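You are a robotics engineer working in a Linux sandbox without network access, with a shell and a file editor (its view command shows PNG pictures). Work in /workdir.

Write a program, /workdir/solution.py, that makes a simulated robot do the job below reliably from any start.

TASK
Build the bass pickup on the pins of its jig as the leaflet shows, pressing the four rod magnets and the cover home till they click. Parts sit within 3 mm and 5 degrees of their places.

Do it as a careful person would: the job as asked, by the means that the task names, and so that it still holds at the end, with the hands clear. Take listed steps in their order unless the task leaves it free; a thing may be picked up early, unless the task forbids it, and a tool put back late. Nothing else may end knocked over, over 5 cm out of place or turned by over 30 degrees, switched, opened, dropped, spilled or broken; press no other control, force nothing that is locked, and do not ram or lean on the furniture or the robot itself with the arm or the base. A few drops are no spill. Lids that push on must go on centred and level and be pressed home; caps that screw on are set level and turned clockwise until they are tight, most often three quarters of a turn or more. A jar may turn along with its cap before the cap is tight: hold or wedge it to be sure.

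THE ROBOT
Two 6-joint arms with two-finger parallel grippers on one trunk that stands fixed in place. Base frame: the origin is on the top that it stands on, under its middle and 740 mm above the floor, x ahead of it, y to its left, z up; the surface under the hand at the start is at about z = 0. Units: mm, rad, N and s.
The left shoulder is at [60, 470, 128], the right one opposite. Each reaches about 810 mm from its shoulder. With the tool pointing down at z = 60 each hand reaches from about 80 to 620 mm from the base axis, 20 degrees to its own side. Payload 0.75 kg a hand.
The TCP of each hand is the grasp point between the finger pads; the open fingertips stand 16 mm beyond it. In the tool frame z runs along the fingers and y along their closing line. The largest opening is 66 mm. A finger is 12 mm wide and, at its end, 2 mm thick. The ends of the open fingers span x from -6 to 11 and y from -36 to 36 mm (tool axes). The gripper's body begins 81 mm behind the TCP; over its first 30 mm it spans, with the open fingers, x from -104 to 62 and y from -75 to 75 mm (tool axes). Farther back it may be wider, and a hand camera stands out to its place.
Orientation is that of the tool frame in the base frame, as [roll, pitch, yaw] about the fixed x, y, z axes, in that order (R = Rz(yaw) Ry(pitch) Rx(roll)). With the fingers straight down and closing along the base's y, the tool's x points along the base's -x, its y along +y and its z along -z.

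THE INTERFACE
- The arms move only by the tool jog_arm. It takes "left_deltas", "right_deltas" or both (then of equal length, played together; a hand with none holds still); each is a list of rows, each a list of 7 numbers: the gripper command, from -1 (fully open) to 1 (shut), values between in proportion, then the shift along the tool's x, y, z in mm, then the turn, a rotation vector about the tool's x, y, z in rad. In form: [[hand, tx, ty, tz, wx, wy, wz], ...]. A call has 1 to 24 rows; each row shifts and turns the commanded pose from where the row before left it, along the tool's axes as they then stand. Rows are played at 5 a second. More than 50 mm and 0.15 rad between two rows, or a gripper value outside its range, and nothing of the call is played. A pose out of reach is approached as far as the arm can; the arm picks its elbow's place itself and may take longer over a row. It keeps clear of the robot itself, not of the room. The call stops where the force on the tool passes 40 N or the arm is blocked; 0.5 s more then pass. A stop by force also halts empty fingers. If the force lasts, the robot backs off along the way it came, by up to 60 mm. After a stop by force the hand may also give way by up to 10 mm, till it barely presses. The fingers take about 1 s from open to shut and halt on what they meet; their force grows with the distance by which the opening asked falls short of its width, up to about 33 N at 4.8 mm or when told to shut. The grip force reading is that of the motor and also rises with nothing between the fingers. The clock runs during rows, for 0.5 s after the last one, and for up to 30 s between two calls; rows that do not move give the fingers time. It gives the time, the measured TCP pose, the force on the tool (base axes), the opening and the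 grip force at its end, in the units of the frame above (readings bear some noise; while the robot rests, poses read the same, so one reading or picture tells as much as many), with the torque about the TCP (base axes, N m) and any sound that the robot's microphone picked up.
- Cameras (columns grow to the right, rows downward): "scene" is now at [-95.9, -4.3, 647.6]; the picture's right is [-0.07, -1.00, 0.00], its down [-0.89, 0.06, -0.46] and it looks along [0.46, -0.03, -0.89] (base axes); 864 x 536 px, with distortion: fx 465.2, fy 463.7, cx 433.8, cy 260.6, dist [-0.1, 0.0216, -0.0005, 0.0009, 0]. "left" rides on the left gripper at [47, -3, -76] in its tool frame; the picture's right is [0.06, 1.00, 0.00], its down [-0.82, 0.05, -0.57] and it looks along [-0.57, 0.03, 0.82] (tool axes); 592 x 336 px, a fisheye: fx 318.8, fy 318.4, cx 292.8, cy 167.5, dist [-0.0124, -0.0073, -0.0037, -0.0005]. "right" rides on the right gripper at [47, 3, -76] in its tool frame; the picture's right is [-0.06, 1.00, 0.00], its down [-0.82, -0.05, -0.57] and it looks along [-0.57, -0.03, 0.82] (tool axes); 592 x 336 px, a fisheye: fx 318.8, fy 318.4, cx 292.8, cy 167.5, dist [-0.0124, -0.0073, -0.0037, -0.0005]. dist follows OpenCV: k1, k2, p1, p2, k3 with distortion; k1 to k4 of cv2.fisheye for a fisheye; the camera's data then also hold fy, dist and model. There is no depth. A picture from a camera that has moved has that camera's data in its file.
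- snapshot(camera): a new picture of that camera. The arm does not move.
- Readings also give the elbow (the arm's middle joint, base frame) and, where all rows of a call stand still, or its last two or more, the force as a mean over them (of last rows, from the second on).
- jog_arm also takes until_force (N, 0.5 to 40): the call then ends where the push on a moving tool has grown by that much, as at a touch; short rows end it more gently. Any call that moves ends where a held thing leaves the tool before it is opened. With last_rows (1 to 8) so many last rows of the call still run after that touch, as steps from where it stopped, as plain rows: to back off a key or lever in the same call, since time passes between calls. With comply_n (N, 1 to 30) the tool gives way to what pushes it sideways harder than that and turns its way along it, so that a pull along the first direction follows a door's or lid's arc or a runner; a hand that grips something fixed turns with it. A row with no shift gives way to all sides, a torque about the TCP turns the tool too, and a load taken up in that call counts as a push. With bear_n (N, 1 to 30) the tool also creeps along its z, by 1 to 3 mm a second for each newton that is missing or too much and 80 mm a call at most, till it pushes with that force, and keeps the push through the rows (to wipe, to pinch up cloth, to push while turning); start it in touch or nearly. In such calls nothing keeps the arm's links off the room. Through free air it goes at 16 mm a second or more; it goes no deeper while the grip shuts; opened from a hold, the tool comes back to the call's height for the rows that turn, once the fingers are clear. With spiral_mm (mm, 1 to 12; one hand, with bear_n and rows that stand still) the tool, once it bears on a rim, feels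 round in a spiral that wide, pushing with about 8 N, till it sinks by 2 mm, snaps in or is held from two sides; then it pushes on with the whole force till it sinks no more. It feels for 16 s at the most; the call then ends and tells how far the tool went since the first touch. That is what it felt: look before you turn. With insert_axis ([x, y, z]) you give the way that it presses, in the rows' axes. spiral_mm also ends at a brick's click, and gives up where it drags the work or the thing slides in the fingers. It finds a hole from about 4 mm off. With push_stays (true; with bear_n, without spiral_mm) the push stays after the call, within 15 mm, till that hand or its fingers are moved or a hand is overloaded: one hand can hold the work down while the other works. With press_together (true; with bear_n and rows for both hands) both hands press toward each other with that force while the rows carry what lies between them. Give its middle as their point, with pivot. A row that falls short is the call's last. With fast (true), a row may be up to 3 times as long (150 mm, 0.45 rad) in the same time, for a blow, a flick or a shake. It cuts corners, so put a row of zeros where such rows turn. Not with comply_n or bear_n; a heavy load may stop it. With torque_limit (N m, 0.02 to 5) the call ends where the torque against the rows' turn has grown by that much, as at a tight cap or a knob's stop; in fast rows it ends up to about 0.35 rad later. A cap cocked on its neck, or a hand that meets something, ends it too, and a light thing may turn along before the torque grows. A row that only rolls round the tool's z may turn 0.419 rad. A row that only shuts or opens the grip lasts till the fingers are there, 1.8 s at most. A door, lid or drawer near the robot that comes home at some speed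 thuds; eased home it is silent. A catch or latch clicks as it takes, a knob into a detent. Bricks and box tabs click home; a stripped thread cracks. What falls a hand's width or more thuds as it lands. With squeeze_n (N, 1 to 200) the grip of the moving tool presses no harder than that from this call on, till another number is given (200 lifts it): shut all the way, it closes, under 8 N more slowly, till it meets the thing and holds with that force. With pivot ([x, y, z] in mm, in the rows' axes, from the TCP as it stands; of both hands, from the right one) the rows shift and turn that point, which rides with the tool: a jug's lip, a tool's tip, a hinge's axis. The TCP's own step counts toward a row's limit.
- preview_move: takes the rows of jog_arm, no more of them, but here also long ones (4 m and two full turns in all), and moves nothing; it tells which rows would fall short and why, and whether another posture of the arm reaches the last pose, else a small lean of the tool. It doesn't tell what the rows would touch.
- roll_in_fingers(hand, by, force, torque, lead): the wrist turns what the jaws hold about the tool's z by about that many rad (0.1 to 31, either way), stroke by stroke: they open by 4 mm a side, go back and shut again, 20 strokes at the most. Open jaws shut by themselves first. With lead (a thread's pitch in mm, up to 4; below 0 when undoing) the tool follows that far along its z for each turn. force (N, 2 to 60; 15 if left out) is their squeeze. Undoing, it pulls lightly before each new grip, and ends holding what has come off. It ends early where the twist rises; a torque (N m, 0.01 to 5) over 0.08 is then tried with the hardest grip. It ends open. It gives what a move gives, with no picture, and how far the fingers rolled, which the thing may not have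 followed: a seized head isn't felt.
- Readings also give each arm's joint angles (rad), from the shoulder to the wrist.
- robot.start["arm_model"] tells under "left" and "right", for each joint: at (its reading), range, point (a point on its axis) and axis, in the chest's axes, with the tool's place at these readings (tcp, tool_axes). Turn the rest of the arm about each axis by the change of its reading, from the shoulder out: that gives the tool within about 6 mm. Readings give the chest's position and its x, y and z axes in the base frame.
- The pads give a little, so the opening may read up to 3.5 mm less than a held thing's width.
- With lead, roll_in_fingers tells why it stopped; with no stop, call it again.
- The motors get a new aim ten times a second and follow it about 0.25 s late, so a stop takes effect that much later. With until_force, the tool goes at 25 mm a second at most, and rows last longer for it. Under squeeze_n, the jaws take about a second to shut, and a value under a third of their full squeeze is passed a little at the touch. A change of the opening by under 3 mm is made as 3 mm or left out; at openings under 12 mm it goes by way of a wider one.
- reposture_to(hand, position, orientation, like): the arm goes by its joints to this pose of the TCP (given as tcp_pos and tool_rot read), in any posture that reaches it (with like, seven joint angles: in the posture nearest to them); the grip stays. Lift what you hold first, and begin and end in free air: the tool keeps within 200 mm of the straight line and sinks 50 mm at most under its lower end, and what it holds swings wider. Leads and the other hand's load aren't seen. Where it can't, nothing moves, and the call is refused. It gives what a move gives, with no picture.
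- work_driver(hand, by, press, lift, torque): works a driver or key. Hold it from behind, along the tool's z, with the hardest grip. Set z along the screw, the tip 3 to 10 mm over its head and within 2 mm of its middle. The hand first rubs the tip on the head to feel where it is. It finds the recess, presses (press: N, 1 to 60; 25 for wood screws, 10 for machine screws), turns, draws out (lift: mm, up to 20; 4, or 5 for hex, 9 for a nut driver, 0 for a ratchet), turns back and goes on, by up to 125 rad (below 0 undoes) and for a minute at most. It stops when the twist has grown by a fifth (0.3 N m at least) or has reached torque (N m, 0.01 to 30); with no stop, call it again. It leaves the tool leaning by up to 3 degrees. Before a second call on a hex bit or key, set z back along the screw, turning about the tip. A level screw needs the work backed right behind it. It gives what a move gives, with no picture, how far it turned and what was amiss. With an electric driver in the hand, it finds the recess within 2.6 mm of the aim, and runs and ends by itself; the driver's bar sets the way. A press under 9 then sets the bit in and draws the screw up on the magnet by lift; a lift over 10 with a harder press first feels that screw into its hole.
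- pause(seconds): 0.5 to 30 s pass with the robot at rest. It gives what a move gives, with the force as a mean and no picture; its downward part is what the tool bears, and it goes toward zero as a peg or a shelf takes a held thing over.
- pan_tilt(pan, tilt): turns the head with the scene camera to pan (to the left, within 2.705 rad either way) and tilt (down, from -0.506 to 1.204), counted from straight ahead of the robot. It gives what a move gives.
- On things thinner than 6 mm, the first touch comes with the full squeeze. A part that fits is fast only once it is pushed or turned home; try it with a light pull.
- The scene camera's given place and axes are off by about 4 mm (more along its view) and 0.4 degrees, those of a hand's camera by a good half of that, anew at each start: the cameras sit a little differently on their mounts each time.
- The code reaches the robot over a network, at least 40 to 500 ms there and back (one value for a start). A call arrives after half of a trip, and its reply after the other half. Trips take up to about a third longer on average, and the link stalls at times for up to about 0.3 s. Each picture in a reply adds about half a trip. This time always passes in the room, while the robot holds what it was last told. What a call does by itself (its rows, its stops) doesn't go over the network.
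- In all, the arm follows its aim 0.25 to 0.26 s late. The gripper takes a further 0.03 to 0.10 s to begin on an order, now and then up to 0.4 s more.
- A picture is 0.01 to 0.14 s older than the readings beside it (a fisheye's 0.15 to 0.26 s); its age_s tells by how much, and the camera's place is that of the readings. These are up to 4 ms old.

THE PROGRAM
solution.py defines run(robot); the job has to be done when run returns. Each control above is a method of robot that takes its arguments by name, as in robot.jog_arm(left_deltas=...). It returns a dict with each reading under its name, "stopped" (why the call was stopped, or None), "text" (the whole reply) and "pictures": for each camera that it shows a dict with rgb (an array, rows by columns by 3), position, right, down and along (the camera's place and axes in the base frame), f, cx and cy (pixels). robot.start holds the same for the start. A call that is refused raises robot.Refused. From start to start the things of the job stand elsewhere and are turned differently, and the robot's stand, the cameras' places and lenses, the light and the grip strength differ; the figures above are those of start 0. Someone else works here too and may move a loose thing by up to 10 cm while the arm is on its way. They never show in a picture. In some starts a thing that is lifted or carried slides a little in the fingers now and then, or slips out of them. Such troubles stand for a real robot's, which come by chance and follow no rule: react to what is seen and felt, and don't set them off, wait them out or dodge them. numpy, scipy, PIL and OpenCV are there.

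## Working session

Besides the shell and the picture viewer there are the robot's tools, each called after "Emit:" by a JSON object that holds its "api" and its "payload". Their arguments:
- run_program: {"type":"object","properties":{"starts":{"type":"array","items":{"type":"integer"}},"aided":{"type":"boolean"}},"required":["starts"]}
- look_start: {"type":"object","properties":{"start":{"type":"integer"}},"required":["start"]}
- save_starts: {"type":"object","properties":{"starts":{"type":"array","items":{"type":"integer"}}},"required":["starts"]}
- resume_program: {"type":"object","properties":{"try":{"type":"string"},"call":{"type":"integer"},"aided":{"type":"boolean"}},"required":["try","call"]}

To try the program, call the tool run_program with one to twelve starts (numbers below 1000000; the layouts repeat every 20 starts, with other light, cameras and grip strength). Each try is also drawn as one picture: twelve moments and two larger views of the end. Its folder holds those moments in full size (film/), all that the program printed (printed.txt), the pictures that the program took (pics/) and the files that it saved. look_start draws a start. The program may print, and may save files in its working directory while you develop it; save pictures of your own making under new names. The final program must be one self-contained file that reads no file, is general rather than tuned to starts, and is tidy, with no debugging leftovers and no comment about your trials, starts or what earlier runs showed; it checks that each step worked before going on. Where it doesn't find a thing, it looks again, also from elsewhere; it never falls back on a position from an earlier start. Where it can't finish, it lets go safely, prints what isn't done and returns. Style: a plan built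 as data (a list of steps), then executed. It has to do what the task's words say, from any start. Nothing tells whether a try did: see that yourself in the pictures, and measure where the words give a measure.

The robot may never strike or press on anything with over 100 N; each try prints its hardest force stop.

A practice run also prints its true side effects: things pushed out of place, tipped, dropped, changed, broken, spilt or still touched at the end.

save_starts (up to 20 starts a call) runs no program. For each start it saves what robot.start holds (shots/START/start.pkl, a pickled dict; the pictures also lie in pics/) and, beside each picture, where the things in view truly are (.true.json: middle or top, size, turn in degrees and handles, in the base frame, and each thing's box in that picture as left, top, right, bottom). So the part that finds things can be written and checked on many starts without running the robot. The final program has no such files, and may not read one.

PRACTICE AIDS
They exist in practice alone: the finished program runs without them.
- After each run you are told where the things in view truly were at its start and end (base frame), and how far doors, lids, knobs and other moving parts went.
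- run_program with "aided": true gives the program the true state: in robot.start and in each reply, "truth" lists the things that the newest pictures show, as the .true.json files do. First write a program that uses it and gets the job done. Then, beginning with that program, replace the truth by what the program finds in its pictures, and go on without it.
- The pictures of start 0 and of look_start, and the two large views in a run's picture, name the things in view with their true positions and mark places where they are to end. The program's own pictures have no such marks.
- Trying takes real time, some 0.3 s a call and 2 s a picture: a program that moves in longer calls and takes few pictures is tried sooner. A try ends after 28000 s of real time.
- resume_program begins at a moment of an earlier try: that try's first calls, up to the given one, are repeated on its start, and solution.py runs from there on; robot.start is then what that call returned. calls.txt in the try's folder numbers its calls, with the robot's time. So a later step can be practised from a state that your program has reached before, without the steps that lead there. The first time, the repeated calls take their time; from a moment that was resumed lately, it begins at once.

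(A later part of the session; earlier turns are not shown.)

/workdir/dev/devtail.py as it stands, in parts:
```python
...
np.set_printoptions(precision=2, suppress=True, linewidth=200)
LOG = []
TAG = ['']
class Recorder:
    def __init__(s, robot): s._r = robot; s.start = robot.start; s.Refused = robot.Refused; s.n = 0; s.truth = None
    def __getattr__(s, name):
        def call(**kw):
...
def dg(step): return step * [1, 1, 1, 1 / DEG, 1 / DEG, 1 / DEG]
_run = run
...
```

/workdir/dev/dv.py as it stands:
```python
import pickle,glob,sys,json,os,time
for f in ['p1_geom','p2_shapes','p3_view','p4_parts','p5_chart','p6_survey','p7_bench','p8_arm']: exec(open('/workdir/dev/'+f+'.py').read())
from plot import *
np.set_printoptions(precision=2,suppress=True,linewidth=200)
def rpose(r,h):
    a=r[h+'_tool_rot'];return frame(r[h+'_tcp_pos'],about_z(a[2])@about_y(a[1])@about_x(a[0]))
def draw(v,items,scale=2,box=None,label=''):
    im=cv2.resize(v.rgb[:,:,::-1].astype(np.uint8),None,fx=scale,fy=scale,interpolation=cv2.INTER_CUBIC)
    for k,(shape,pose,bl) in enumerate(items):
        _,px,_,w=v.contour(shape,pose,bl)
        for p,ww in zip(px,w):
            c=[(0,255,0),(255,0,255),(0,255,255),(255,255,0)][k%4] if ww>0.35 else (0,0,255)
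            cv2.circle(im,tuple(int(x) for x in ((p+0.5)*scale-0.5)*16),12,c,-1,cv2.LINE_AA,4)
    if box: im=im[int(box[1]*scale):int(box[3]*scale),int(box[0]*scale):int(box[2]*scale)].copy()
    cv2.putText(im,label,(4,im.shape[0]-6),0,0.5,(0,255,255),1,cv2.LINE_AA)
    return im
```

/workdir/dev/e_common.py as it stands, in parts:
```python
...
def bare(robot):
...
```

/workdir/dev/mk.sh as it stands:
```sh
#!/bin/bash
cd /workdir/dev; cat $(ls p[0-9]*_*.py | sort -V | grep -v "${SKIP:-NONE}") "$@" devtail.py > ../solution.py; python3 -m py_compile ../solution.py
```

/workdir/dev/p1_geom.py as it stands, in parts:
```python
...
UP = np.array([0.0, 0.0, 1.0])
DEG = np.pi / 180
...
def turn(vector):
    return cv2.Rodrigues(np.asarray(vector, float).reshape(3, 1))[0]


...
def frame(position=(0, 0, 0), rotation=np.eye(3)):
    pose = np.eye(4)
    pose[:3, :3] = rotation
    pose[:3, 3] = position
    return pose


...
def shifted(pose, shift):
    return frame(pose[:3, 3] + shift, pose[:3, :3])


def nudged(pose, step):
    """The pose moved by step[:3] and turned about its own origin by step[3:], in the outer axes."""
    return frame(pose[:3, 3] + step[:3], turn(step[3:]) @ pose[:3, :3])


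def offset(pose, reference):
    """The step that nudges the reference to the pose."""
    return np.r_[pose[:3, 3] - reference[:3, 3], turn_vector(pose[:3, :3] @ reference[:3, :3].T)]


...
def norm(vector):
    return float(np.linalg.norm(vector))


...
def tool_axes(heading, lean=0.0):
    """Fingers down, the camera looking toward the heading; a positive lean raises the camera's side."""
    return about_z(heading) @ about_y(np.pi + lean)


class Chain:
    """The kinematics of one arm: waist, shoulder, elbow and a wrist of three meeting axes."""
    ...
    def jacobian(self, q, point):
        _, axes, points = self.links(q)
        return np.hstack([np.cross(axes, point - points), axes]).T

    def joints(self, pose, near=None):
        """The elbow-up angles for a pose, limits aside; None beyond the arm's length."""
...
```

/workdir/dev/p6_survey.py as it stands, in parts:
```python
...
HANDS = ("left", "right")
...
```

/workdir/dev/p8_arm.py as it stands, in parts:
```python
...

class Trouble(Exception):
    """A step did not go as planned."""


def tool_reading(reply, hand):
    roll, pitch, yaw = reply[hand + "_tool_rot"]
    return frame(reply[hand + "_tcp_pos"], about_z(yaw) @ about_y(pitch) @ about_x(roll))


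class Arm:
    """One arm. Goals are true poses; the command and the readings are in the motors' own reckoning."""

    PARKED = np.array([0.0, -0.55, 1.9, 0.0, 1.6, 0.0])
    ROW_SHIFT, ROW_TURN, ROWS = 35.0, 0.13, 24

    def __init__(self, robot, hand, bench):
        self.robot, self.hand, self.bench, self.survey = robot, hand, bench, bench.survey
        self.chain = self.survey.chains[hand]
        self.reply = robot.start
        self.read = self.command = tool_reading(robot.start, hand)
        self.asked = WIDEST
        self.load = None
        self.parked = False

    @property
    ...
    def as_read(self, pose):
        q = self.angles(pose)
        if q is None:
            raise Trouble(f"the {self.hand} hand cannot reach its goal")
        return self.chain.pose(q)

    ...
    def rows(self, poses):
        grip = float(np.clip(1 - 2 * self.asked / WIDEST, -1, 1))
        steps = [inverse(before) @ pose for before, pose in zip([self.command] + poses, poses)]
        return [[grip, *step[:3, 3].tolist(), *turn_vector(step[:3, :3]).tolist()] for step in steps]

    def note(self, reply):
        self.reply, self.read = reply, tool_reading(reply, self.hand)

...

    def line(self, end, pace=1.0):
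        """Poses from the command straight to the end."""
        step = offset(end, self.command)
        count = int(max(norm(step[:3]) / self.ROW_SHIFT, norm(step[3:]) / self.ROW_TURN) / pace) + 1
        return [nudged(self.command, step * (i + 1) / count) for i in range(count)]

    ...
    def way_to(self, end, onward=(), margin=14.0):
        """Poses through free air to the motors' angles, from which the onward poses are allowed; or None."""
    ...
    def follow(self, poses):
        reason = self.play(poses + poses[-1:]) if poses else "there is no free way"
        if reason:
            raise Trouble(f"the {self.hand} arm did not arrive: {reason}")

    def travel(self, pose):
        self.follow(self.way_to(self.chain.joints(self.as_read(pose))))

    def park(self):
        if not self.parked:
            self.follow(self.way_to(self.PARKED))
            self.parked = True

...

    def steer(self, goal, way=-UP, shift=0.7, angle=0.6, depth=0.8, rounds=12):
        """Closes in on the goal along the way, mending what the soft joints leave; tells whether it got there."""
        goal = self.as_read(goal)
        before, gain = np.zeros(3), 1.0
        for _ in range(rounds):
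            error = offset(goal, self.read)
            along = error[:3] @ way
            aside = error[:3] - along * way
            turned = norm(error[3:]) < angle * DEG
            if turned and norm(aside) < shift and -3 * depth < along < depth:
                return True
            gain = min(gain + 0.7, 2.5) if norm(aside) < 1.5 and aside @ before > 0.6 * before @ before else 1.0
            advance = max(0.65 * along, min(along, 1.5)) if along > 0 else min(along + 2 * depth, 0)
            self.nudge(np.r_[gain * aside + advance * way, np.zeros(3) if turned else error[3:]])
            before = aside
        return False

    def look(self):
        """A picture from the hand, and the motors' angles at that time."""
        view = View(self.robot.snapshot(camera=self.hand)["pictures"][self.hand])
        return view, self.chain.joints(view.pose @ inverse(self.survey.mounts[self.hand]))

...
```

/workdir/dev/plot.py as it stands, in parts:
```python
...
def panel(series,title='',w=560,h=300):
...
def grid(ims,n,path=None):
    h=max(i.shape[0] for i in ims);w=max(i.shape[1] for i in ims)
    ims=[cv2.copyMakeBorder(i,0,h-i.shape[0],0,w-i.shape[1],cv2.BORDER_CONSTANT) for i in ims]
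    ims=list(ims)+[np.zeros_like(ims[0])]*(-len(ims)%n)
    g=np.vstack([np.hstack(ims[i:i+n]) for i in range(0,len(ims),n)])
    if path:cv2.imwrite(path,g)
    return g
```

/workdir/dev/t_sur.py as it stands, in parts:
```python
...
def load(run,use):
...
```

View /workdir/v/a.png

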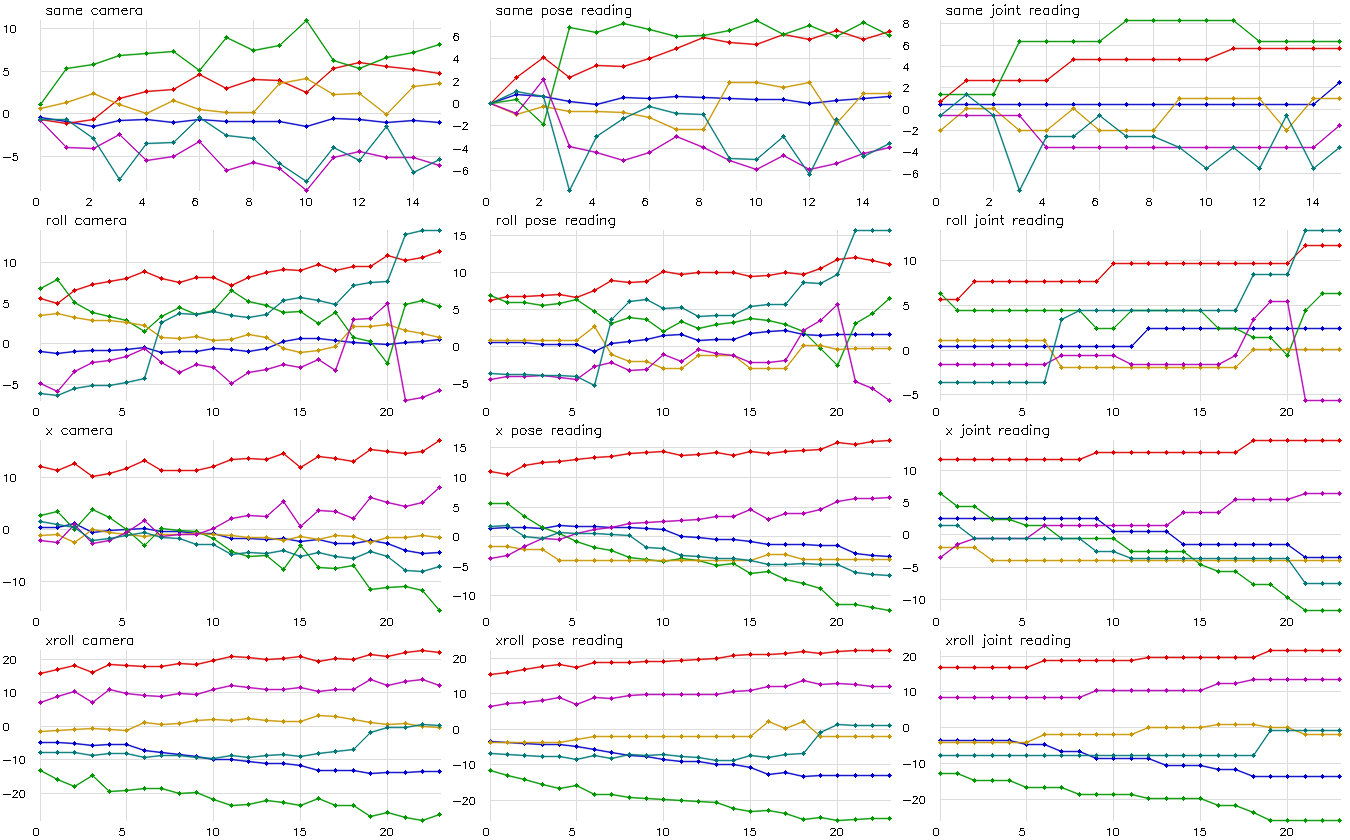

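```bash
cd /workdir/dev; python3 - <<'E'
s=open('p8_arm.py').read()
s=s.replace('''    ROW_SHIFT, ROW_TURN, ROWS = 35.0, 0.13, 24
''','''    ROW_SHIFT, ROW_TURN, ROWS = 35.0, 0.13, 24
    PLAY = np.array([3, 16, 10, 4, 5, 4]) / 1000
    CREEP = 0.07
''')
a=s.index("    def note(self, reply):");b=s.index("    def line(self, end")
s=s[:a]+'''    def trailing(self, poses):
        """Where the joints come to rest after the commands, each trailing its own by up to its play."""
        q = self.chain.joints(self.read)
        for pose in poses:
            aim = self.chain.joints(pose)
            q = np.clip(q, aim - self.PLAY, aim + self.PLAY)
        return q + self.CREEP * (aim - q)

    def note(self, reply):
        self.reply, self.read = reply, tool_reading(reply, self.hand)

    def reckon(self, expected):
        """Mends the estimate of the command by how the joints went."""
        q, aim = self.chain.joints(self.read), self.chain.joints(self.command)
        lead = aim - expected
        full = (1 - self.CREEP) * self.PLAY
        lead = np.where(np.abs(lead) > 0.99 * full, lead,
                        np.where(np.abs(q - expected) > 0.0035, np.sign(q - expected) * full, aim - q))
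        self.command = self.chain.pose(q + np.clip(lead, -full, full))

    def play(self, poses, free=True, **options):
        """Commands the poses in turn; tells why the arm stopped short, if it did."""
        self.parked = False
        for first in range(0, len(poses), self.ROWS):
            part = poses[first:first + self.ROWS]
            expected = self.trailing(part)
            self.note(self.robot.jog_arm(**{self.hand + "_deltas": self.rows(part)}, **options))
            self.command = part[-1]
            reason = self.reply["stopped"] or next((key for key in self.reply if "out of reach" in key), None)
            if reason:
                self.command = self.read
                return reason
            if free:
                self.reckon(expected)
        return None

    def leading(self, goal, poses=()):
        """The command that takes the joints to a pose as read, after the given commands."""
        q, before = self.chain.joints(goal), self.trailing([self.command, *poses])
        return self.chain.pose(q + self.PLAY * np.clip((q - before) / 0.003, -1, 1) * (1 - self.CREEP))

    def best_shift(self, wanted, weights):
        """The shift of the command that best brings about a small step of the tool, given the joints' play."""
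        q = self.chain.joints(self.read)
        rates = self.chain.jacobian(q, self.read[:3, 3])
        joint_rates = np.linalg.inv(rates)[:, :3]
        shifts = np.linalg.inv(joint_rates[:3])
        leads = self.chain.joints(self.command) - q
        leads = np.clip(leads + DRAWS[:8] * 0.25 * self.PLAY, -self.PLAY, self.PLAY)
        best = joint_rates[:3] @ wanted[:3]
        for scatter in (0.015, 0.006, 0.002, 0.0007):
            trials = np.r_[best + scatter * DRAWS[:, :3] * [0.4, 1, 1], [best]]
            lead = leads + (trials @ (joint_rates @ shifts).T)[:, None]
            moves = lead - (1 - self.CREEP) * np.clip(lead, -self.PLAY, self.PLAY)
            cost = (((moves @ rates.T - wanted) @ weights.T) ** 2).sum(axis=2).mean(axis=1)
            best = trials[(cost + ((trials * 15) ** 2).sum(axis=1)).argmin()]
        return shifts @ best

'''+s[b:]
a=s.index("    def steer(self, goal");b=s.index("    def look(self)")
s=s[:a]+'''    def go(self, goal, pace=1.0):
        """Straight to a pose nearby, to within a few millimetres."""
        goal = self.as_read(goal)
        poses = self.line(goal, pace)[:-1]
        self.follow(poses + self.line(self.leading(goal, poses), pace, poses[-1] if poses else None))

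    def steer(self, goal, way=-UP, shift=0.5, depth=0.8, rounds=12):
        """Closes in on the goal along the way by pure shifts; tells whether it got there."""
        goal = self.as_read(goal)
        weights = np.diag([1, 1, 1, 15, 15, 15.0])
        weights[:3, :3] -= 0.55 * np.outer(way, way)
        for _ in range(rounds):
            error = offset(goal, self.read)
            along = error[:3] @ way
            aside = norm(error[:3] - along * way)
            if aside < shift and -2 * depth < along < depth:
                return True
            error[:3] -= way * min(max(along, 0), max(0.4 * along - 0.6, 0) + max(aside - shift, 0))
            self.follow(self.line(shifted(self.command, self.best_shift(error, weights))))
        return False

'''+s[b:]
s=s.replace('''    def line(self, end, pace=1.0):
        """Poses from the command straight to the end."""
        step = offset(end, self.command)
''','''    def line(self, end, pace=1.0, start=None):
        """Poses from the start, or else the command, straight to the end."""
        start = self.command if start is None else start
        step = offset(end, start)
''').replace("return [nudged(self.command, step * (i + 1) / count) for i in range(count)]","return [nudged(start, step * (i + 1) / count) for i in range(count)]")
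s=s.replace('''class Trouble(Exception):''','''DRAWS = np.random.default_rng(0).normal(size=(200, 1, 6))
DRAWS = (DRAWS * [[1], [-1]]).reshape(-1, 6)


class Trouble(Exception):''')
s=s.replace('''        self.follow(self.way_to(self.chain.joints(self.as_read(pose))))
''','''        self.follow(self.way_to(self.chain.joints(self.as_read(pose))))
        self.go(pose)
''')
open('p8_arm.py','w').write(s)
E
cat > e_ctl.py <<'E'
def run(robot):
    arms = bare(robot); rng = np.random.default_rng(1)
    for hand, x, y, heading, lean in (('right', 320, -25, 90, 0), ('right', 320, 0, 270, 50), ('right', 220, -250, 20, -40), ('left', 300, 0, 270, 0), ('left', 250, 200, 200, 0)):
        arm = arms[hand]
        for a in arms.values():
            if a is not arm: a.park()
        T = frame([x, y, 110], tool_axes(heading * DEG, lean * DEG))
        TAG[0] = 'travel'; arm.travel(shifted(T, 40 * UP))
        for k in range(4):
            G = nudged(T, rng.normal(size=6) * [2, 2, 0, 0.02, 0.02, 0.02])
            TAG[0] = 'go'; arm.go(shifted(G, 40 * UP)); arm.go(shifted(G, 14 * UP)); e0 = dg(offset(arm.pose, shifted(G, 14 * UP)))
            G = shifted(G, rng.normal(size=3) * [0.7, 0.7, 0])
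            TAG[0] = 'steer'; n0 = robot.n; ok = arm.steer(G, shift=0.3, depth=0.6)
            zs = [e['r'][hand + '_tcp_pos'][2] - G[2, 3] for e in LOG[n0 - robot.n:]]
            print(hand, lean, 'go', e0, ok, robot.n - n0, dg(offset(arm.pose, G)), 'low %.1f' % min(zs))
E
./mk.sh e_common.py e_ctl.py
```

```text
(no output)
```

Emit:
{"api": "run_program", "payload": {"starts": [118,101], "aided": true}}

```text
start 118: the program crashed; ended at 101 s after 88 calls; force stops 0; side effects: none; picture: runs/017_start118/film.png
truly, at the start (base frame, mm): long bobbin plate middle [231.0, 178.0, 17.0], turned -77.0 degrees; copper coil middle [392.0, -301.0, 6.0], turned 19.0 degrees; short bobbin plate middle [309.0, 195.0, 17.0], turned -77.0 degrees; rod magnet middle [167.0, -288.0, 5.0], turned 17.0 degrees; rod magnet middle [379.0, -204.0, 5.0], turned 147.0 degrees; rod magnet middle [442.0, -249.0, 5.0], turned -87.0 degrees; rod magnet middle [210.0, -76.0, 5.0], turned 118.0 degrees; oval pickup cover middle [254.0, -360.0, 8.0], turned -4.0 degrees; ribbed parts board middle [270.0, 186.0, 8.0], turned -77.0 degrees; magnet rack middle [250.0, -240.0, 7.0], turned -90.0 degrees; leaflet middle [592.0, -9.0, 133.0], turned -89.0 degrees
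truly, at the end (base frame, mm): long bobbin plate middle [231.0, 178.0, 17.0], turned -77.0 degrees; copper coil middle [392.0, -301.0, 6.0], turned 19.0 degrees; short bobbin plate middle [309.0, 195.0, 17.0], turned -77.0 degrees; rod magnet middle [167.0, -288.0, 5.0], turned 17.0 degrees; rod magnet middle [379.0, -204.0, 5.0], turned 147.0 degrees; rod magnet middle [442.0, -249.0, 5.0], turned -87.0 degrees; rod magnet middle [210.0, -76.0, 5.0], turned 118.0 degrees; oval pickup cover middle [254.0, -360.0, 8.0], turned -4.0 degrees; ribbed parts board middle [270.0, 186.0, 8.0], turned -77.0 degrees; leaflet middle [592.0, -9.0, 133.0], turned -89.0 degrees; magnet rack middle [250.0, -240.0, 7.0], turned -90.0 degrees
right 0 go [-0.49 -1.14  0.4  -0.    0.14 -0.31] True 2 [-0.12  0.05 -0.2  -0.12  0.25 -0.31] low -0.2
right 0 go [-0.29 -0.56 -0.4  -0.02 -0.01  0.03] True 4 [-0.01 -0.18 -0.6   0.55 -0.31  0.09] low -0.6
right 0 go [-0.84 -0.39  0.6   0.18  0.1   0.43] False 12 [0.26 0.54 1.5  0.01 0.21 0.55] low 1.1
right 0 go [-1.66 -0.83 -2.2  -0.31  0.37  0.12] False 12 [-0.19 -0.08 -0.3   0.49 -0.15  0.33] low -0.3
right 50 go [-0.87  1.5   6.3   0.6  -0.26 -0.41] True 4 [ 0.18 -0.14  0.5  -0.15  0.21 -0.12] low 0.5
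right 50 go [ 0.71 -0.17  5.2   0.37 -0.31 -0.12] False 12 [-0.72  0.32 -1.2  -0.08  0.06  0.15] low -1.2
right 50 go [-0.06  1.14  4.3   0.64 -0.41 -0.25] True 7 [ 0.1  -0.25  0.4  -0.58  0.26 -0.56] low 0.4
right 50 go [-1.89 -1.3   4.5   0.74 -0.19  0.18] True 4 [0.14 0.04 0.1  0.18 0.13 0.19] low -0.2
Traceback (most recent call last):
  File "solution.py", line 1208, in run
    try: _run(robot)
         ~~~~^^^^^^^
  File "solution.py", line 1163, in run
    TAG[0] = 'travel'; arm.travel(shifted(T, 40 * UP))
                       ~~~~~~~~~~^^^^^^^^^^^^^^^^^^^^^
  File "solution.py", line 909, in travel
    self.follow(self.way_to(self.chain.joints(self.as_read(pose))))
    ~~~~~~~~~~~^^^^^^^^^^^^^^^^^^^^^^^^^^^^^^^^^^^^^^^^^^^^^^^^^^^^
  File "solution.py", line 906, in follow
    raise Trouble(f"the {self.hand} arm did not arrive: {reason}")
<run_path>.Trouble: the right arm did not arrive: there is no free way

start 101: the program crashed; ended at 98 s after 87 calls; force stops 0; side effects: none; picture: runs/017_start101/film.png
truly, at the start (base frame, mm): long bobbin plate middle [273.0, 143.0, 17.0], turned -57.0 degrees; copper coil middle [546.0, -268.0, 6.0], turned -32.0 degrees; short bobbin plate middle [340.0, 187.0, 17.0], turned -57.0 degrees; rod magnet middle [357.0, 25.0, 5.0], turned -97.0 degrees; rod magnet middle [283.0, -261.0, 5.0], turned 67.0 degrees; rod magnet middle [206.0, 17.0, 5.0], turned 113.0 degrees; rod magnet middle [399.0, -90.0, 5.0], turned 164.0 degrees; oval pickup cover middle [98.0, -78.0, 8.0], turned 55.0 degrees; ribbed parts board middle [307.0, 165.0, 8.0], turned -57.0 degrees; leaflet middle [539.0, 32.0, 133.0], turned -86.0 degrees; magnet rack middle [200.0, -290.0, 7.0], turned -90.0 degrees
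truly, at the end (base frame, mm): long bobbin plate middle [273.0, 143.0, 17.0], turned -57.0 degrees; short bobbin plate middle [340.0, 187.0, 17.0], turned -57.0 degrees; rod magnet middle [357.0, 25.0, 5.0], turned -97.0 degrees; rod magnet middle [283.0, -261.0, 5.0], turned 67.0 degrees; rod magnet middle [206.0, 17.0, 5.0], turned 113.0 degrees; rod magnet middle [399.0, -90.0, 5.0], turned 164.0 degrees; oval pickup cover middle [98.0, -78.0, 8.0], turned 55.0 degrees; ribbed parts board middle [307.0, 165.0, 8.0], turned -57.0 degrees; leaflet middle [539.0, 32.0, 133.0], turned -86.0 degrees; magnet rack middle [200.0, -290.0, 7.0], turned -90.0 degrees
right 0 go [ 0.01 -0.74 -2.4  -0.    0.08 -0.02] True 4 [-0.02 -0.15 -0.2  -0.12  0.02 -0.02] low -0.2
right 0 go [ 0.01 -0.16 -0.4  -0.13 -0.01 -0.03] True 6 [ 0.09 -0.18 -0.1   0.33 -0.19 -0.03] low -0.8
right 0 go [-0.24  0.21 -1.4   0.19  0.04  0.03] True 11 [-0.04 -0.26 -0.7  -0.22  0.21  0.03] low -2.2
right 0 go [-0.16  1.17 -2.3   0.26 -0.03  0.11] True 3 [-0.19 -0.18 -0.7   0.66 -0.26  0.1 ] low -0.7
right 50 go [ 0.43  0.5   3.4   0.08 -0.34 -0.32] True 7 [ 0.18 -0.14 -0.3   0.08 -0.27 -0.12] low -0.3
right 50 go [-1.29  0.33  2.3   0.03 -0.24  0.08] False 12 [-0.02 -0.08  2.2  -1.05  0.48  0.23] low 1.1
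right 50 go [-0.36  0.34  1.9   0.24 -0.35 -0.1 ] True 3 [ 0.1   0.05 -0.4  -0.23  0.08 -0.03] low -0.4
right 50 go [-0.89  0.3   2.4  -0.06 -0.04 -0.03] True 10 [ 0.14 -0.16  0.5  -1.21  0.81 -0.08] low 0.0
Traceback (most recent call last):
  File "solution.py", line 1208, in run
    try: _run(robot)
         ~~~~^^^^^^^
  File "solution.py", line 1163, in run
    TAG[0] = 'travel'; arm.travel(shifted(T, 40 * UP))
                       ~~~~~~~~~~^^^^^^^^^^^^^^^^^^^^^
  File "solution.py", line 909, in travel
    self.follow(self.way_to(self.chain.joints(self.as_read(pose))))
    ~~~~~~~~~~~^^^^^^^^^^^^^^^^^^^^^^^^^^^^^^^^^^^^^^^^^^^^^^^^^^^^
  File "solution.py", line 906, in follow
    raise Trouble(f"the {self.hand} arm did not arrive: {reason}")
<run_path>.Trouble: the right arm did not arrive: there is no free way
```

```bash
cd /workdir/runs; ls -d 017*; cat 017_start118/printed.txt | head -8;  cat 017_start101/printed.txt | head -8
```

```text
017_start101
017_start118
right 0 go [-0.49 -1.14  0.4  -0.    0.14 -0.31] True 2 [-0.12  0.05 -0.2  -0.12  0.25 -0.31] low -0.2
right 0 go [-0.29 -0.56 -0.4  -0.02 -0.01  0.03] True 4 [-0.01 -0.18 -0.6   0.55 -0.31  0.09] low -0.6
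right 0 go [-0.84 -0.39  0.6   0.18  0.1   0.43] False 12 [0.26 0.54 1.5  0.01 0.21 0.55] low 1.1
right 0 go [-1.66 -0.83 -2.2  -0.31  0.37  0.12] False 12 [-0.19 -0.08 -0.3   0.49 -0.15  0.33] low -0.3
right 50 go [-0.87  1.5   6.3   0.6  -0.26 -0.41] True 4 [ 0.18 -0.14  0.5  -0.15  0.21 -0.12] low 0.5
right 50 go [ 0.71 -0.17  5.2   0.37 -0.31 -0.12] False 12 [-0.72  0.32 -1.2  -0.08  0.06  0.15] low -1.2
right 50 go [-0.06  1.14  4.3   0.64 -0.41 -0.25] True 7 [ 0.1  -0.25  0.4  -0.58  0.26 -0.56] low 0.4
right 50 go [-1.89 -1.3   4.5   0.74 -0.19  0.18] True 4 [0.14 0.04 0.1  0.18 0.13 0.19] low -0.2
right 0 go [ 0.01 -0.74 -2.4  -0.    0.08 -0.02] True 4 [-0.02 -0.15 -0.2  -0.12  0.02 -0.02] low -0.2
right 0 go [ 0.01 -0.16 -0.4  -0.13 -0.01 -0.03] True 6 [ 0.09 -0.18 -0.1   0.33 -0.19 -0.03] low -0.8
right 0 go [-0.24  0.21 -1.4   0.19  0.04  0.03] True 11 [-0.04 -0.26 -0.7  -0.22  0.21  0.03] low -2.2
right 0 go [-0.16  1.17 -2.3   0.26 -0.03  0.11] True 3 [-0.19 -0.18 -0.7   0.66 -0.26  0.1 ] low -0.7
right 50 go [ 0.43  0.5   3.4   0.08 -0.34 -0.32] True 7 [ 0.18 -0.14 -0.3   0.08 -0.27 -0.12] low -0.3
right 50 go [-1.29  0.33  2.3   0.03 -0.24  0.08] False 12 [-0.02 -0.08  2.2  -1.05  0.48  0.23] low 1.1
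right 50 go [-0.36  0.34  1.9   0.24 -0.35 -0.1 ] True 3 [ 0.1   0.05 -0.4  -0.23  0.08 -0.03] low -0.4
right 50 go [-0.89  0.3   2.4  -0.06 -0.04 -0.03] True 10 [ 0.14 -0.16  0.5  -1.21  0.81 -0.08] low 0.0
```

```bash
cd /workdir/dev; python3 - <<'E'
s=open('devtail.py').read()
s=s.replace("LOG = []\n","""LOG = []
import builtins, traceback
OUT = open('out.txt', 'w', buffering=1)
def print(*a, **k): builtins.print(*a, file=OUT, **k)
""")
s=s.replace("    try: _run(robot)\n","    try: _run(robot)\n    except Exception as e: print(traceback.format_exc()); builtins.print('EXC', repr(e))\n")
open('devtail.py','w').write(s)
E
sed -i "s/('right', 220, -250, 20, -40)/('right', 350, -250, 20, -40), ('right', 200, -280, 200, 0), ('right', 420, -60, 70, -40)/" e_ctl.py; ./mk.sh e_common.py e_ctl.py
```

```text
(no output)
```

Emit:
{"api": "run_program", "payload": {"starts": [118,102], "aided": true}}

```text
start 118: the program ran to its end; ended at 343 s after 295 calls; force stops 0; side effects: none; picture: runs/018_start118/film.png
truly, at the start (base frame, mm): long bobbin plate middle [231.0, 178.0, 17.0], turned -77.0 degrees; copper coil middle [392.0, -301.0, 6.0], turned 19.0 degrees; short bobbin plate middle [309.0, 195.0, 17.0], turned -77.0 degrees; rod magnet middle [167.0, -288.0, 5.0], turned 17.0 degrees; rod magnet middle [379.0, -204.0, 5.0], turned 147.0 degrees; rod magnet middle [442.0, -249.0, 5.0], turned -87.0 degrees; rod magnet middle [210.0, -76.0, 5.0], turned 118.0 degrees; oval pickup cover middle [254.0, -360.0, 8.0], turned -4.0 degrees; ribbed parts board middle [270.0, 186.0, 8.0], turned -77.0 degrees; magnet rack middle [250.0, -240.0, 7.0], turned -90.0 degrees; leaflet middle [592.0, -9.0, 133.0], turned -89.0 degrees
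truly, at the end (base frame, mm): long bobbin plate middle [231.0, 178.0, 17.0], turned -77.0 degrees; copper coil middle [392.0, -301.0, 6.0], turned 19.0 degrees; short bobbin plate middle [309.0, 195.0, 17.0], turned -77.0 degrees; rod magnet middle [167.0, -288.0, 5.0], turned 17.0 degrees; rod magnet middle [379.0, -204.0, 5.0], turned 147.0 degrees; rod magnet middle [442.0, -249.0, 5.0], turned -87.0 degrees; rod magnet middle [210.0, -76.0, 5.0], turned 118.0 degrees; oval pickup cover middle [254.0, -360.0, 8.0], turned -4.0 degrees; ribbed parts board middle [270.0, 186.0, 8.0], turned -77.0 degrees; magnet rack middle [250.0, -240.0, 7.0], turned -90.0 degrees; leaflet middle [592.0, -9.0, 133.0], turned -89.0 degrees

start 102: the program ran to its end; ended at 332 s after 310 calls; force stops 0; side effects: none; picture: runs/018_start102/film.png
truly, at the start (base frame, mm): long bobbin plate middle [306.0, 349.0, 17.0], turned -116.0 degrees; copper coil middle [464.0, 75.0, 6.0], turned -161.0 degrees; short bobbin plate middle [378.0, 314.0, 17.0], turned -116.0 degrees; rod magnet middle [173.0, 76.0, 5.0], turned 43.0 degrees; rod magnet middle [197.0, -41.0, 5.0], turned 16.0 degrees; rod magnet middle [209.0, 74.0, 5.0], turned -26.0 degrees; rod magnet middle [283.0, 64.0, 5.0], turned 39.0 degrees; oval pickup cover middle [406.0, -77.0, 8.0], turned 40.0 degrees; ribbed parts board middle [342.0, 332.0, 8.0], turned -116.0 degrees; magnet rack middle [300.0, -140.0, 7.0], turned -90.0 degrees
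truly, at the end (base frame, mm): long bobbin plate middle [306.0, 349.0, 17.0], turned -116.0 degrees; copper coil middle [464.0, 75.0, 6.0], turned -161.0 degrees; short bobbin plate middle [378.0, 314.0, 17.0], turned -116.0 degrees; rod magnet middle [173.0, 76.0, 5.0], turned 43.0 degrees; rod magnet middle [197.0, -41.0, 5.0], turned 16.0 degrees; rod magnet middle [209.0, 74.0, 5.0], turned -26.0 degrees; rod magnet middle [283.0, 64.0, 5.0], turned 39.0 degrees; oval pickup cover middle [406.0, -77.0, 8.0], turned 40.0 degrees; ribbed parts board middle [342.0, 332.0, 8.0], turned -116.0 degrees; magnet rack middle [300.0, -140.0, 7.0], turned -90.0 degrees; leaflet middle [644.0, 51.0, 133.0], turned -86.0 degrees
```

```bash
cd /workdir/runs; cat 018_start102/out.txt | cut -c1-110
```

```text
right 0 go [ 0.31 -0.94 -1.1  -0.   -0.04 -0.02] True 11 [-0.12 -0.15 -1.   -0.64  0.47  0.25] low -1.0
right 0 go [-0.29 -0.66 -1.3   0.04  0.1  -0.03] True 4 [ 0.19  0.02  0.2   0.67 -0.31  0.03] low 0.2
right 0 go [-0.34 -0.39  1.2   0.19 -0.02  0.03] True 10 [-0.04  0.04  0.5   0.01  0.1   0.15] low 0.5
right 0 go [-1.06  0.27  0.5   0.15  0.37 -0.11] True 6 [-0.09 -0.08 -0.6   0.38  0.25  0.  ] low -0.6
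right 50 go [ 0.43 -0.    4.1   0.31 -0.3  -0.11] True 11 [-0.02  0.06  0.6   0.02 -0.09 -0.19] low 0.6
right 50 go [-1.09  0.53  2.5   0.32 -0.31 -0.01] True 3 [-0.02  0.12 -1.   -0.19  0.06  0.03] low -1.0
right 50 go [-0.66 -0.36  4.4   0.46 -0.16 -0.17] False 12 [-0.1   0.15  2.1  -1.04  0.86 -0.61] low 0.5
right 50 go [-0.19 -1.2   3.1   0.45 -0.22 -0.32] True 10 [ 0.14 -0.26 -0.7   0.35  0.01 -0.46] low -0.7
right -40 go [-0.18 -0.7  -0.8   0.28  0.17 -0.03] False 12 [-0.    0.11  1.4  -0.74  1.05  0.  ] low 0.6
right -40 go [-0.69 -0.04 -1.2   0.    0.01 -0.23] False 12 [ 0.51 -0.15  0.5  -0.55  0.67  0.2 ] low -1.4
right -40 go [-0.15 -0.41 -1.9  -0.25 -0.11 -0.27] True 7 [-0.16 -0.24 -0.5  -0.41 -0.04 -0.15] low -0.7
right -40 go [-0.17 -1.1  -0.8  -0.22  0.27 -0.2 ] True 4 [ 0.17  0.12  0.1  -0.71  0.75 -0.02] low 0.1
right 0 go [-1.51 -0.38 -1.8   0.03  0.29 -0.06] True 3 [-0.13 -0.19  0.4  -0.18  0.52 -0.01] low 0.4
right 0 go [-0.04 -0.03 -1.2   0.06  0.47 -0.01] True 6 [-0.17 -0.12 -0.4  -0.32  0.72  0.03] low -0.7
right 0 go [-1.3  -0.78 -1.4  -0.31  0.56 -0.21] False 12 [-0.01  0.13  0.8  -1.09  1.18 -0.38] low 0.8
right 0 go [ 0.49 -1.26 -2.4  -0.07 -0.01  0.04] False 12 [-0.13  0.08  0.8  -0.66  0.46  0.03] low 0.8
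right -40 go [ 0.58  0.24  2.4   0.45 -0.42  0.15] False 12 [-0.31  0.76  0.4  -0.03  0.09  0.01] low -1.2
right -40 go [ 0.4  -0.52  4.    0.44 -0.59 -0.18] False 12 [ 0.    0.35  1.   -0.03  0.08  0.18] low 0.5
right -40 go [-0.14  0.04  3.9   0.61 -0.41 -0.16] True 5 [-0.03  0.13 -0.    0.06  0.23  0.05] low -1.3
right -40 go [ 0.38 -0.24  4.1   0.49 -0.16 -0.35] True 5 [-0.1   0.11  0.1  -0.18  0.49 -0.47] low 0.1
left 0 go [-0.69 -1.12  0.7  -0.18  0.19 -0.13] True 3 [-0.04  0.02 -0.2   0.11  0.36 -0.06] low -0.2
left 0 go [-1.24 -0.28 -0.7  -0.01  0.32  0.05] True 6 [-0.11  0.04 -0.6  -0.3   0.21  0.22] low -0.9
left 0 go [ 0.3   0.43 -1.1  -0.02  0.22 -0.15] False 12 [ 0.07  0.05 -0.7   0.61  0.57 -0.13] low -1.6
left 0 go [ 0.07 -0.26 -2.1   0.28  0.02  0.17] True 6 [ 0.06  0.03 -0.3   0.11 -0.15  0.28] low -1.1
left 0 go [-0.12  0.21  0.1  -0.14 -0.06  0.05] True 10 [-0.1   0.21 -0.    0.5   0.55  0.05] low 0.0
left 0 go [ 0.05  0.33 -0.7   0.02 -0.05 -0.19] True 5 [ 0.27  0.01  0.6   0.35  0.2  -0.02] low 0.6
left 0 go [-0.54  0.78 -1.4   0.21  0.03  0.04] True 10 [-0.11  0.21 -0.    0.5   0.25  0.21] low -0.3
left 0 go [ 0.61  0.18 -1.1  -0.28 -0.04 -0.49] True 4 [-0.02 -0.19 -0.4   0.08  0.15 -0.5 ] low -0.4
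```

```bash
cd /workdir/dev; cat > t8.py <<'E'
exec(open('dv.py').read())
ims=[]
for run in sys.argv[1:]:
    D=pickle.load(open(sorted(glob.glob('/workdir/runs/'+run))[-1]+'/log.pkl','rb'));L=D['log'];st=D['start']
    ch={h:Chain(st['arm_model'][h],np.array(st['chest position'])) for h in HANDS}
    cmd={h:rpose(st,h) for h in HANDS};seqs=[];last=None;prev=None
    for e in L:
        r=e['r']
        if e['name']!='jog_arm': continue
        h='left' if 'left_deltas' in e['kw'] else 'right'
        for w in e['kw'][h+'_deltas']: cmd[h]=cmd[h]@frame(w[1:4],turn(w[4:7]))
        rd=rpose(r,h);row=np.r_[r['time'],ch[h].joints(cmd[h])*1000,ch[h].joints(rd)*1000,rd[:3,3]]
        if e['tag']=='steer':
            if last!='steer': seqs.append([prev])
            seqs[-1].append(row)
        last=e['tag'];prev=row
    for k,S in enumerate(seqs):
        R=np.array(S)
        if len(R)>12:
            x=np.arange(len(R))
            for js in([0,3],[1,2],[4]):
                ims.append(panel([s for j in js for s in((x,R[:,1+j]-R[-1,7+j]),(x,R[:,7+j]-R[-1,7+j]))],'%d joints %s'%(k,js),w=400,h=190))
            ims.append(panel([(x[1:],R[1:,13+j]-R[-1,13+j]) for j in range(3)],'xyz',w=400,h=190))
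grid(ims[:20],4,'../v/a.png')
E
python3 t8.py 018_start102
```

```text
(no output)
```

View /workdir/v/a.png

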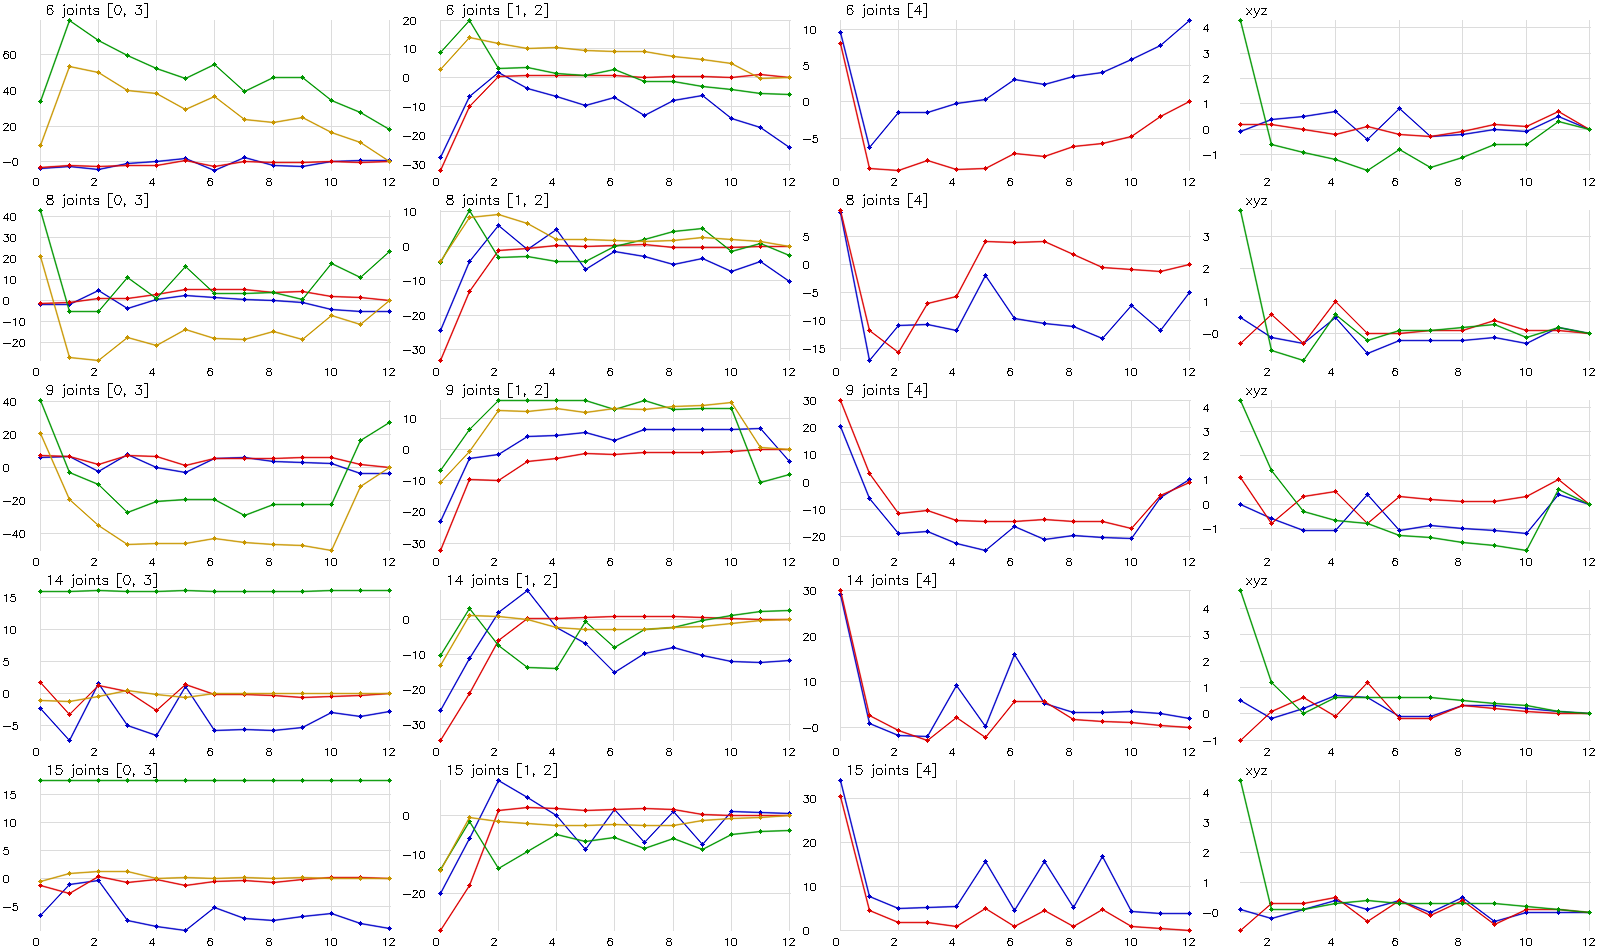

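```bash
cd /workdir/dev; cat > t9.py <<'E'
exec(open('dv.py').read())
for run in sys.argv[1:]:
    D=pickle.load(open(sorted(glob.glob('/workdir/runs/'+run))[-1]+'/log.pkl','rb'));L=D['log'];st=D['start']
    ch={h:Chain(st['arm_model'][h],np.array(st['chest position'])) for h in HANDS}
    cmd={h:rpose(st,h) for h in HANDS};seqs=[];last=None;prev=None
    for e in L:
        r=e['r']
        if e['name']!='jog_arm': continue
        h='left' if 'left_deltas' in e['kw'] else 'right'
        for w in e['kw'][h+'_deltas']: cmd[h]=cmd[h]@frame(w[1:4],turn(w[4:7]))
        rd=rpose(r,h);row=np.r_[r['time'],ch[h].joints(cmd[h])*1000,ch[h].joints(rd)*1000,rd[:3,3]]
        if e['tag']=='steer':
            if last!='steer': seqs.append([prev])
            seqs[-1].append(row)
        last=e['tag'];prev=row
    for g in range(0,len(seqs),4):
        out=[]
        for j in range(6):
            best=[]
            for T in (0.03,0.07,0.12):
              for w in np.arange(0.5,30,0.5):
                tot=0;n=0
                for S in seqs[g:g+4]:
                    R=np.array(S);c=R[1:,1+j];q0=R[:-1,7+j];q1=R[1:,7+j]
                    s=(c-q1).mean()+np.arange(-30,30,0.5)[:,None]
                    p=np.clip(q0,c-s-w,c-s+w);p=p+T*(c-s-p)
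                    tot+=((p-q1)**2).sum(axis=1).min();n+=len(c)
                best.append((np.sqrt(tot/n),w,T))
            b=min(best);ws=[x[1] for x in best if x[0]<b[0]*1.1]
            out.append('%4.1f-%4.1f T%.2f r%.1f'%(min(ws),max(ws),b[2],b[0]))
        print(run[-3:],g//4,' | '.join(out))
E
python3 t9.py 018_start102 018_start118 017_start101
```

```text
102 0  3.0- 3.5 T0.03 r0.5 |  7.0-29.5 T0.03 r0.8 |  6.0-11.5 T0.12 r1.5 |  0.5- 4.0 T0.03 r0.4 |  4.0- 7.0 T0.12 r1.2 |  3.0- 3.5 T0.12 r0.5
102 1  3.0- 3.5 T0.12 r0.5 | 13.5-26.0 T0.03 r0.7 |  7.0- 9.5 T0.07 r1.0 |  1.5- 4.0 T0.12 r2.3 |  4.0- 5.0 T0.03 r0.9 |  2.0- 4.5 T0.03 r2.5
102 2  2.5- 4.5 T0.12 r1.1 |  8.5-22.5 T0.03 r0.7 |  6.0-10.5 T0.07 r1.2 |  1.0- 4.0 T0.07 r2.6 |  3.5- 7.0 T0.03 r2.2 |  1.5- 5.5 T0.07 r3.2
102 3  3.0- 4.0 T0.03 r0.9 | 11.5-26.5 T0.03 r0.8 |  7.5- 8.5 T0.03 r0.5 |  0.5- 2.0 T0.12 r0.4 |  4.0- 5.0 T0.12 r0.9 |  3.0- 5.0 T0.07 r0.9
102 4  3.5- 6.0 T0.07 r0.7 |  7.0-10.5 T0.03 r1.6 |  6.0- 9.0 T0.03 r1.5 |  3.0-11.0 T0.12 r3.8 |  2.5- 7.0 T0.12 r2.9 |  3.0- 9.0 T0.03 r3.4
102 5  2.5- 2.5 T0.07 r0.3 | 11.5-29.5 T0.07 r1.1 |  7.0-13.5 T0.12 r2.6 |  0.5- 5.5 T0.12 r0.7 |  3.5- 6.0 T0.03 r1.7 |  3.0-14.5 T0.03 r0.6
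102 6  1.5- 3.0 T0.03 r0.8 |  7.5-28.0 T0.07 r0.6 |  7.0-10.5 T0.07 r0.8 |  0.5- 5.5 T0.12 r0.6 |  3.5- 5.0 T0.03 r1.1 |  2.5- 5.0 T0.03 r1.1
118 0  3.5- 5.0 T0.12 r0.7 | 10.0-29.5 T0.03 r1.0 |  9.0-14.5 T0.12 r2.0 |  0.5- 4.5 T0.12 r0.7 |  3.5- 6.5 T0.07 r1.7 |  4.0-29.5 T0.12 r0.9
118 1  4.0-16.5 T0.12 r0.6 |  1.5-29.5 T0.12 r0.7 |  7.0-29.5 T0.03 r1.0 |  3.0- 6.5 T0.12 r1.8 |  4.0-29.5 T0.03 r1.3 |  3.5- 7.5 T0.07 r2.0
118 2  4.0- 5.5 T0.07 r1.0 |  7.0-21.0 T0.12 r0.7 |  7.5-20.5 T0.12 r0.8 |  1.5- 4.5 T0.03 r2.2 |  3.5-29.5 T0.03 r1.5 |  2.5- 6.5 T0.12 r3.2
118 3  3.0- 6.5 T0.12 r1.1 | 10.5-29.5 T0.03 r1.2 |  9.0-13.0 T0.12 r1.1 |  0.5- 6.5 T0.12 r0.7 |  5.0- 8.0 T0.07 r1.5 |  3.0- 9.5 T0.12 r1.4
118 4  2.0-29.5 T0.12 r2.6 |  8.5-11.0 T0.07 r0.8 |  5.0-29.5 T0.07 r2.0 |  3.0- 7.5 T0.12 r3.0 |  4.5- 9.0 T0.12 r1.3 |  2.5- 6.5 T0.12 r2.4
118 5  3.0- 3.5 T0.12 r0.4 |  8.0-29.5 T0.03 r0.9 |  5.0- 9.0 T0.07 r2.2 |  0.5- 5.5 T0.12 r0.6 |  3.0- 6.0 T0.07 r2.4 |  3.0- 4.0 T0.12 r0.6
118 6  2.5- 3.0 T0.03 r0.6 |  7.5-29.5 T0.12 r1.0 |  6.0-27.5 T0.03 r1.2 |  0.5- 2.5 T0.12 r0.7 |  4.5- 5.5 T0.07 r0.8 |  2.0- 3.0 T0.03 r0.9
101 0  2.5- 3.0 T0.03 r0.4 |  8.0-29.5 T0.03 r0.8 |  8.5-15.0 T0.12 r2.4 |  0.5- 6.5 T0.12 r0.7 |  3.0- 7.5 T0.07 r1.8 |  2.0- 3.5 T0.03 r0.8
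101 1  3.5-29.5 T0.12 r0.5 | 14.0-29.5 T0.03 r0.8 | 10.5-17.5 T0.12 r1.2 |  2.5- 5.0 T0.03 r2.2 |  3.0- 5.5 T0.03 r1.3 |  3.0- 5.5 T0.07 r2.4
```

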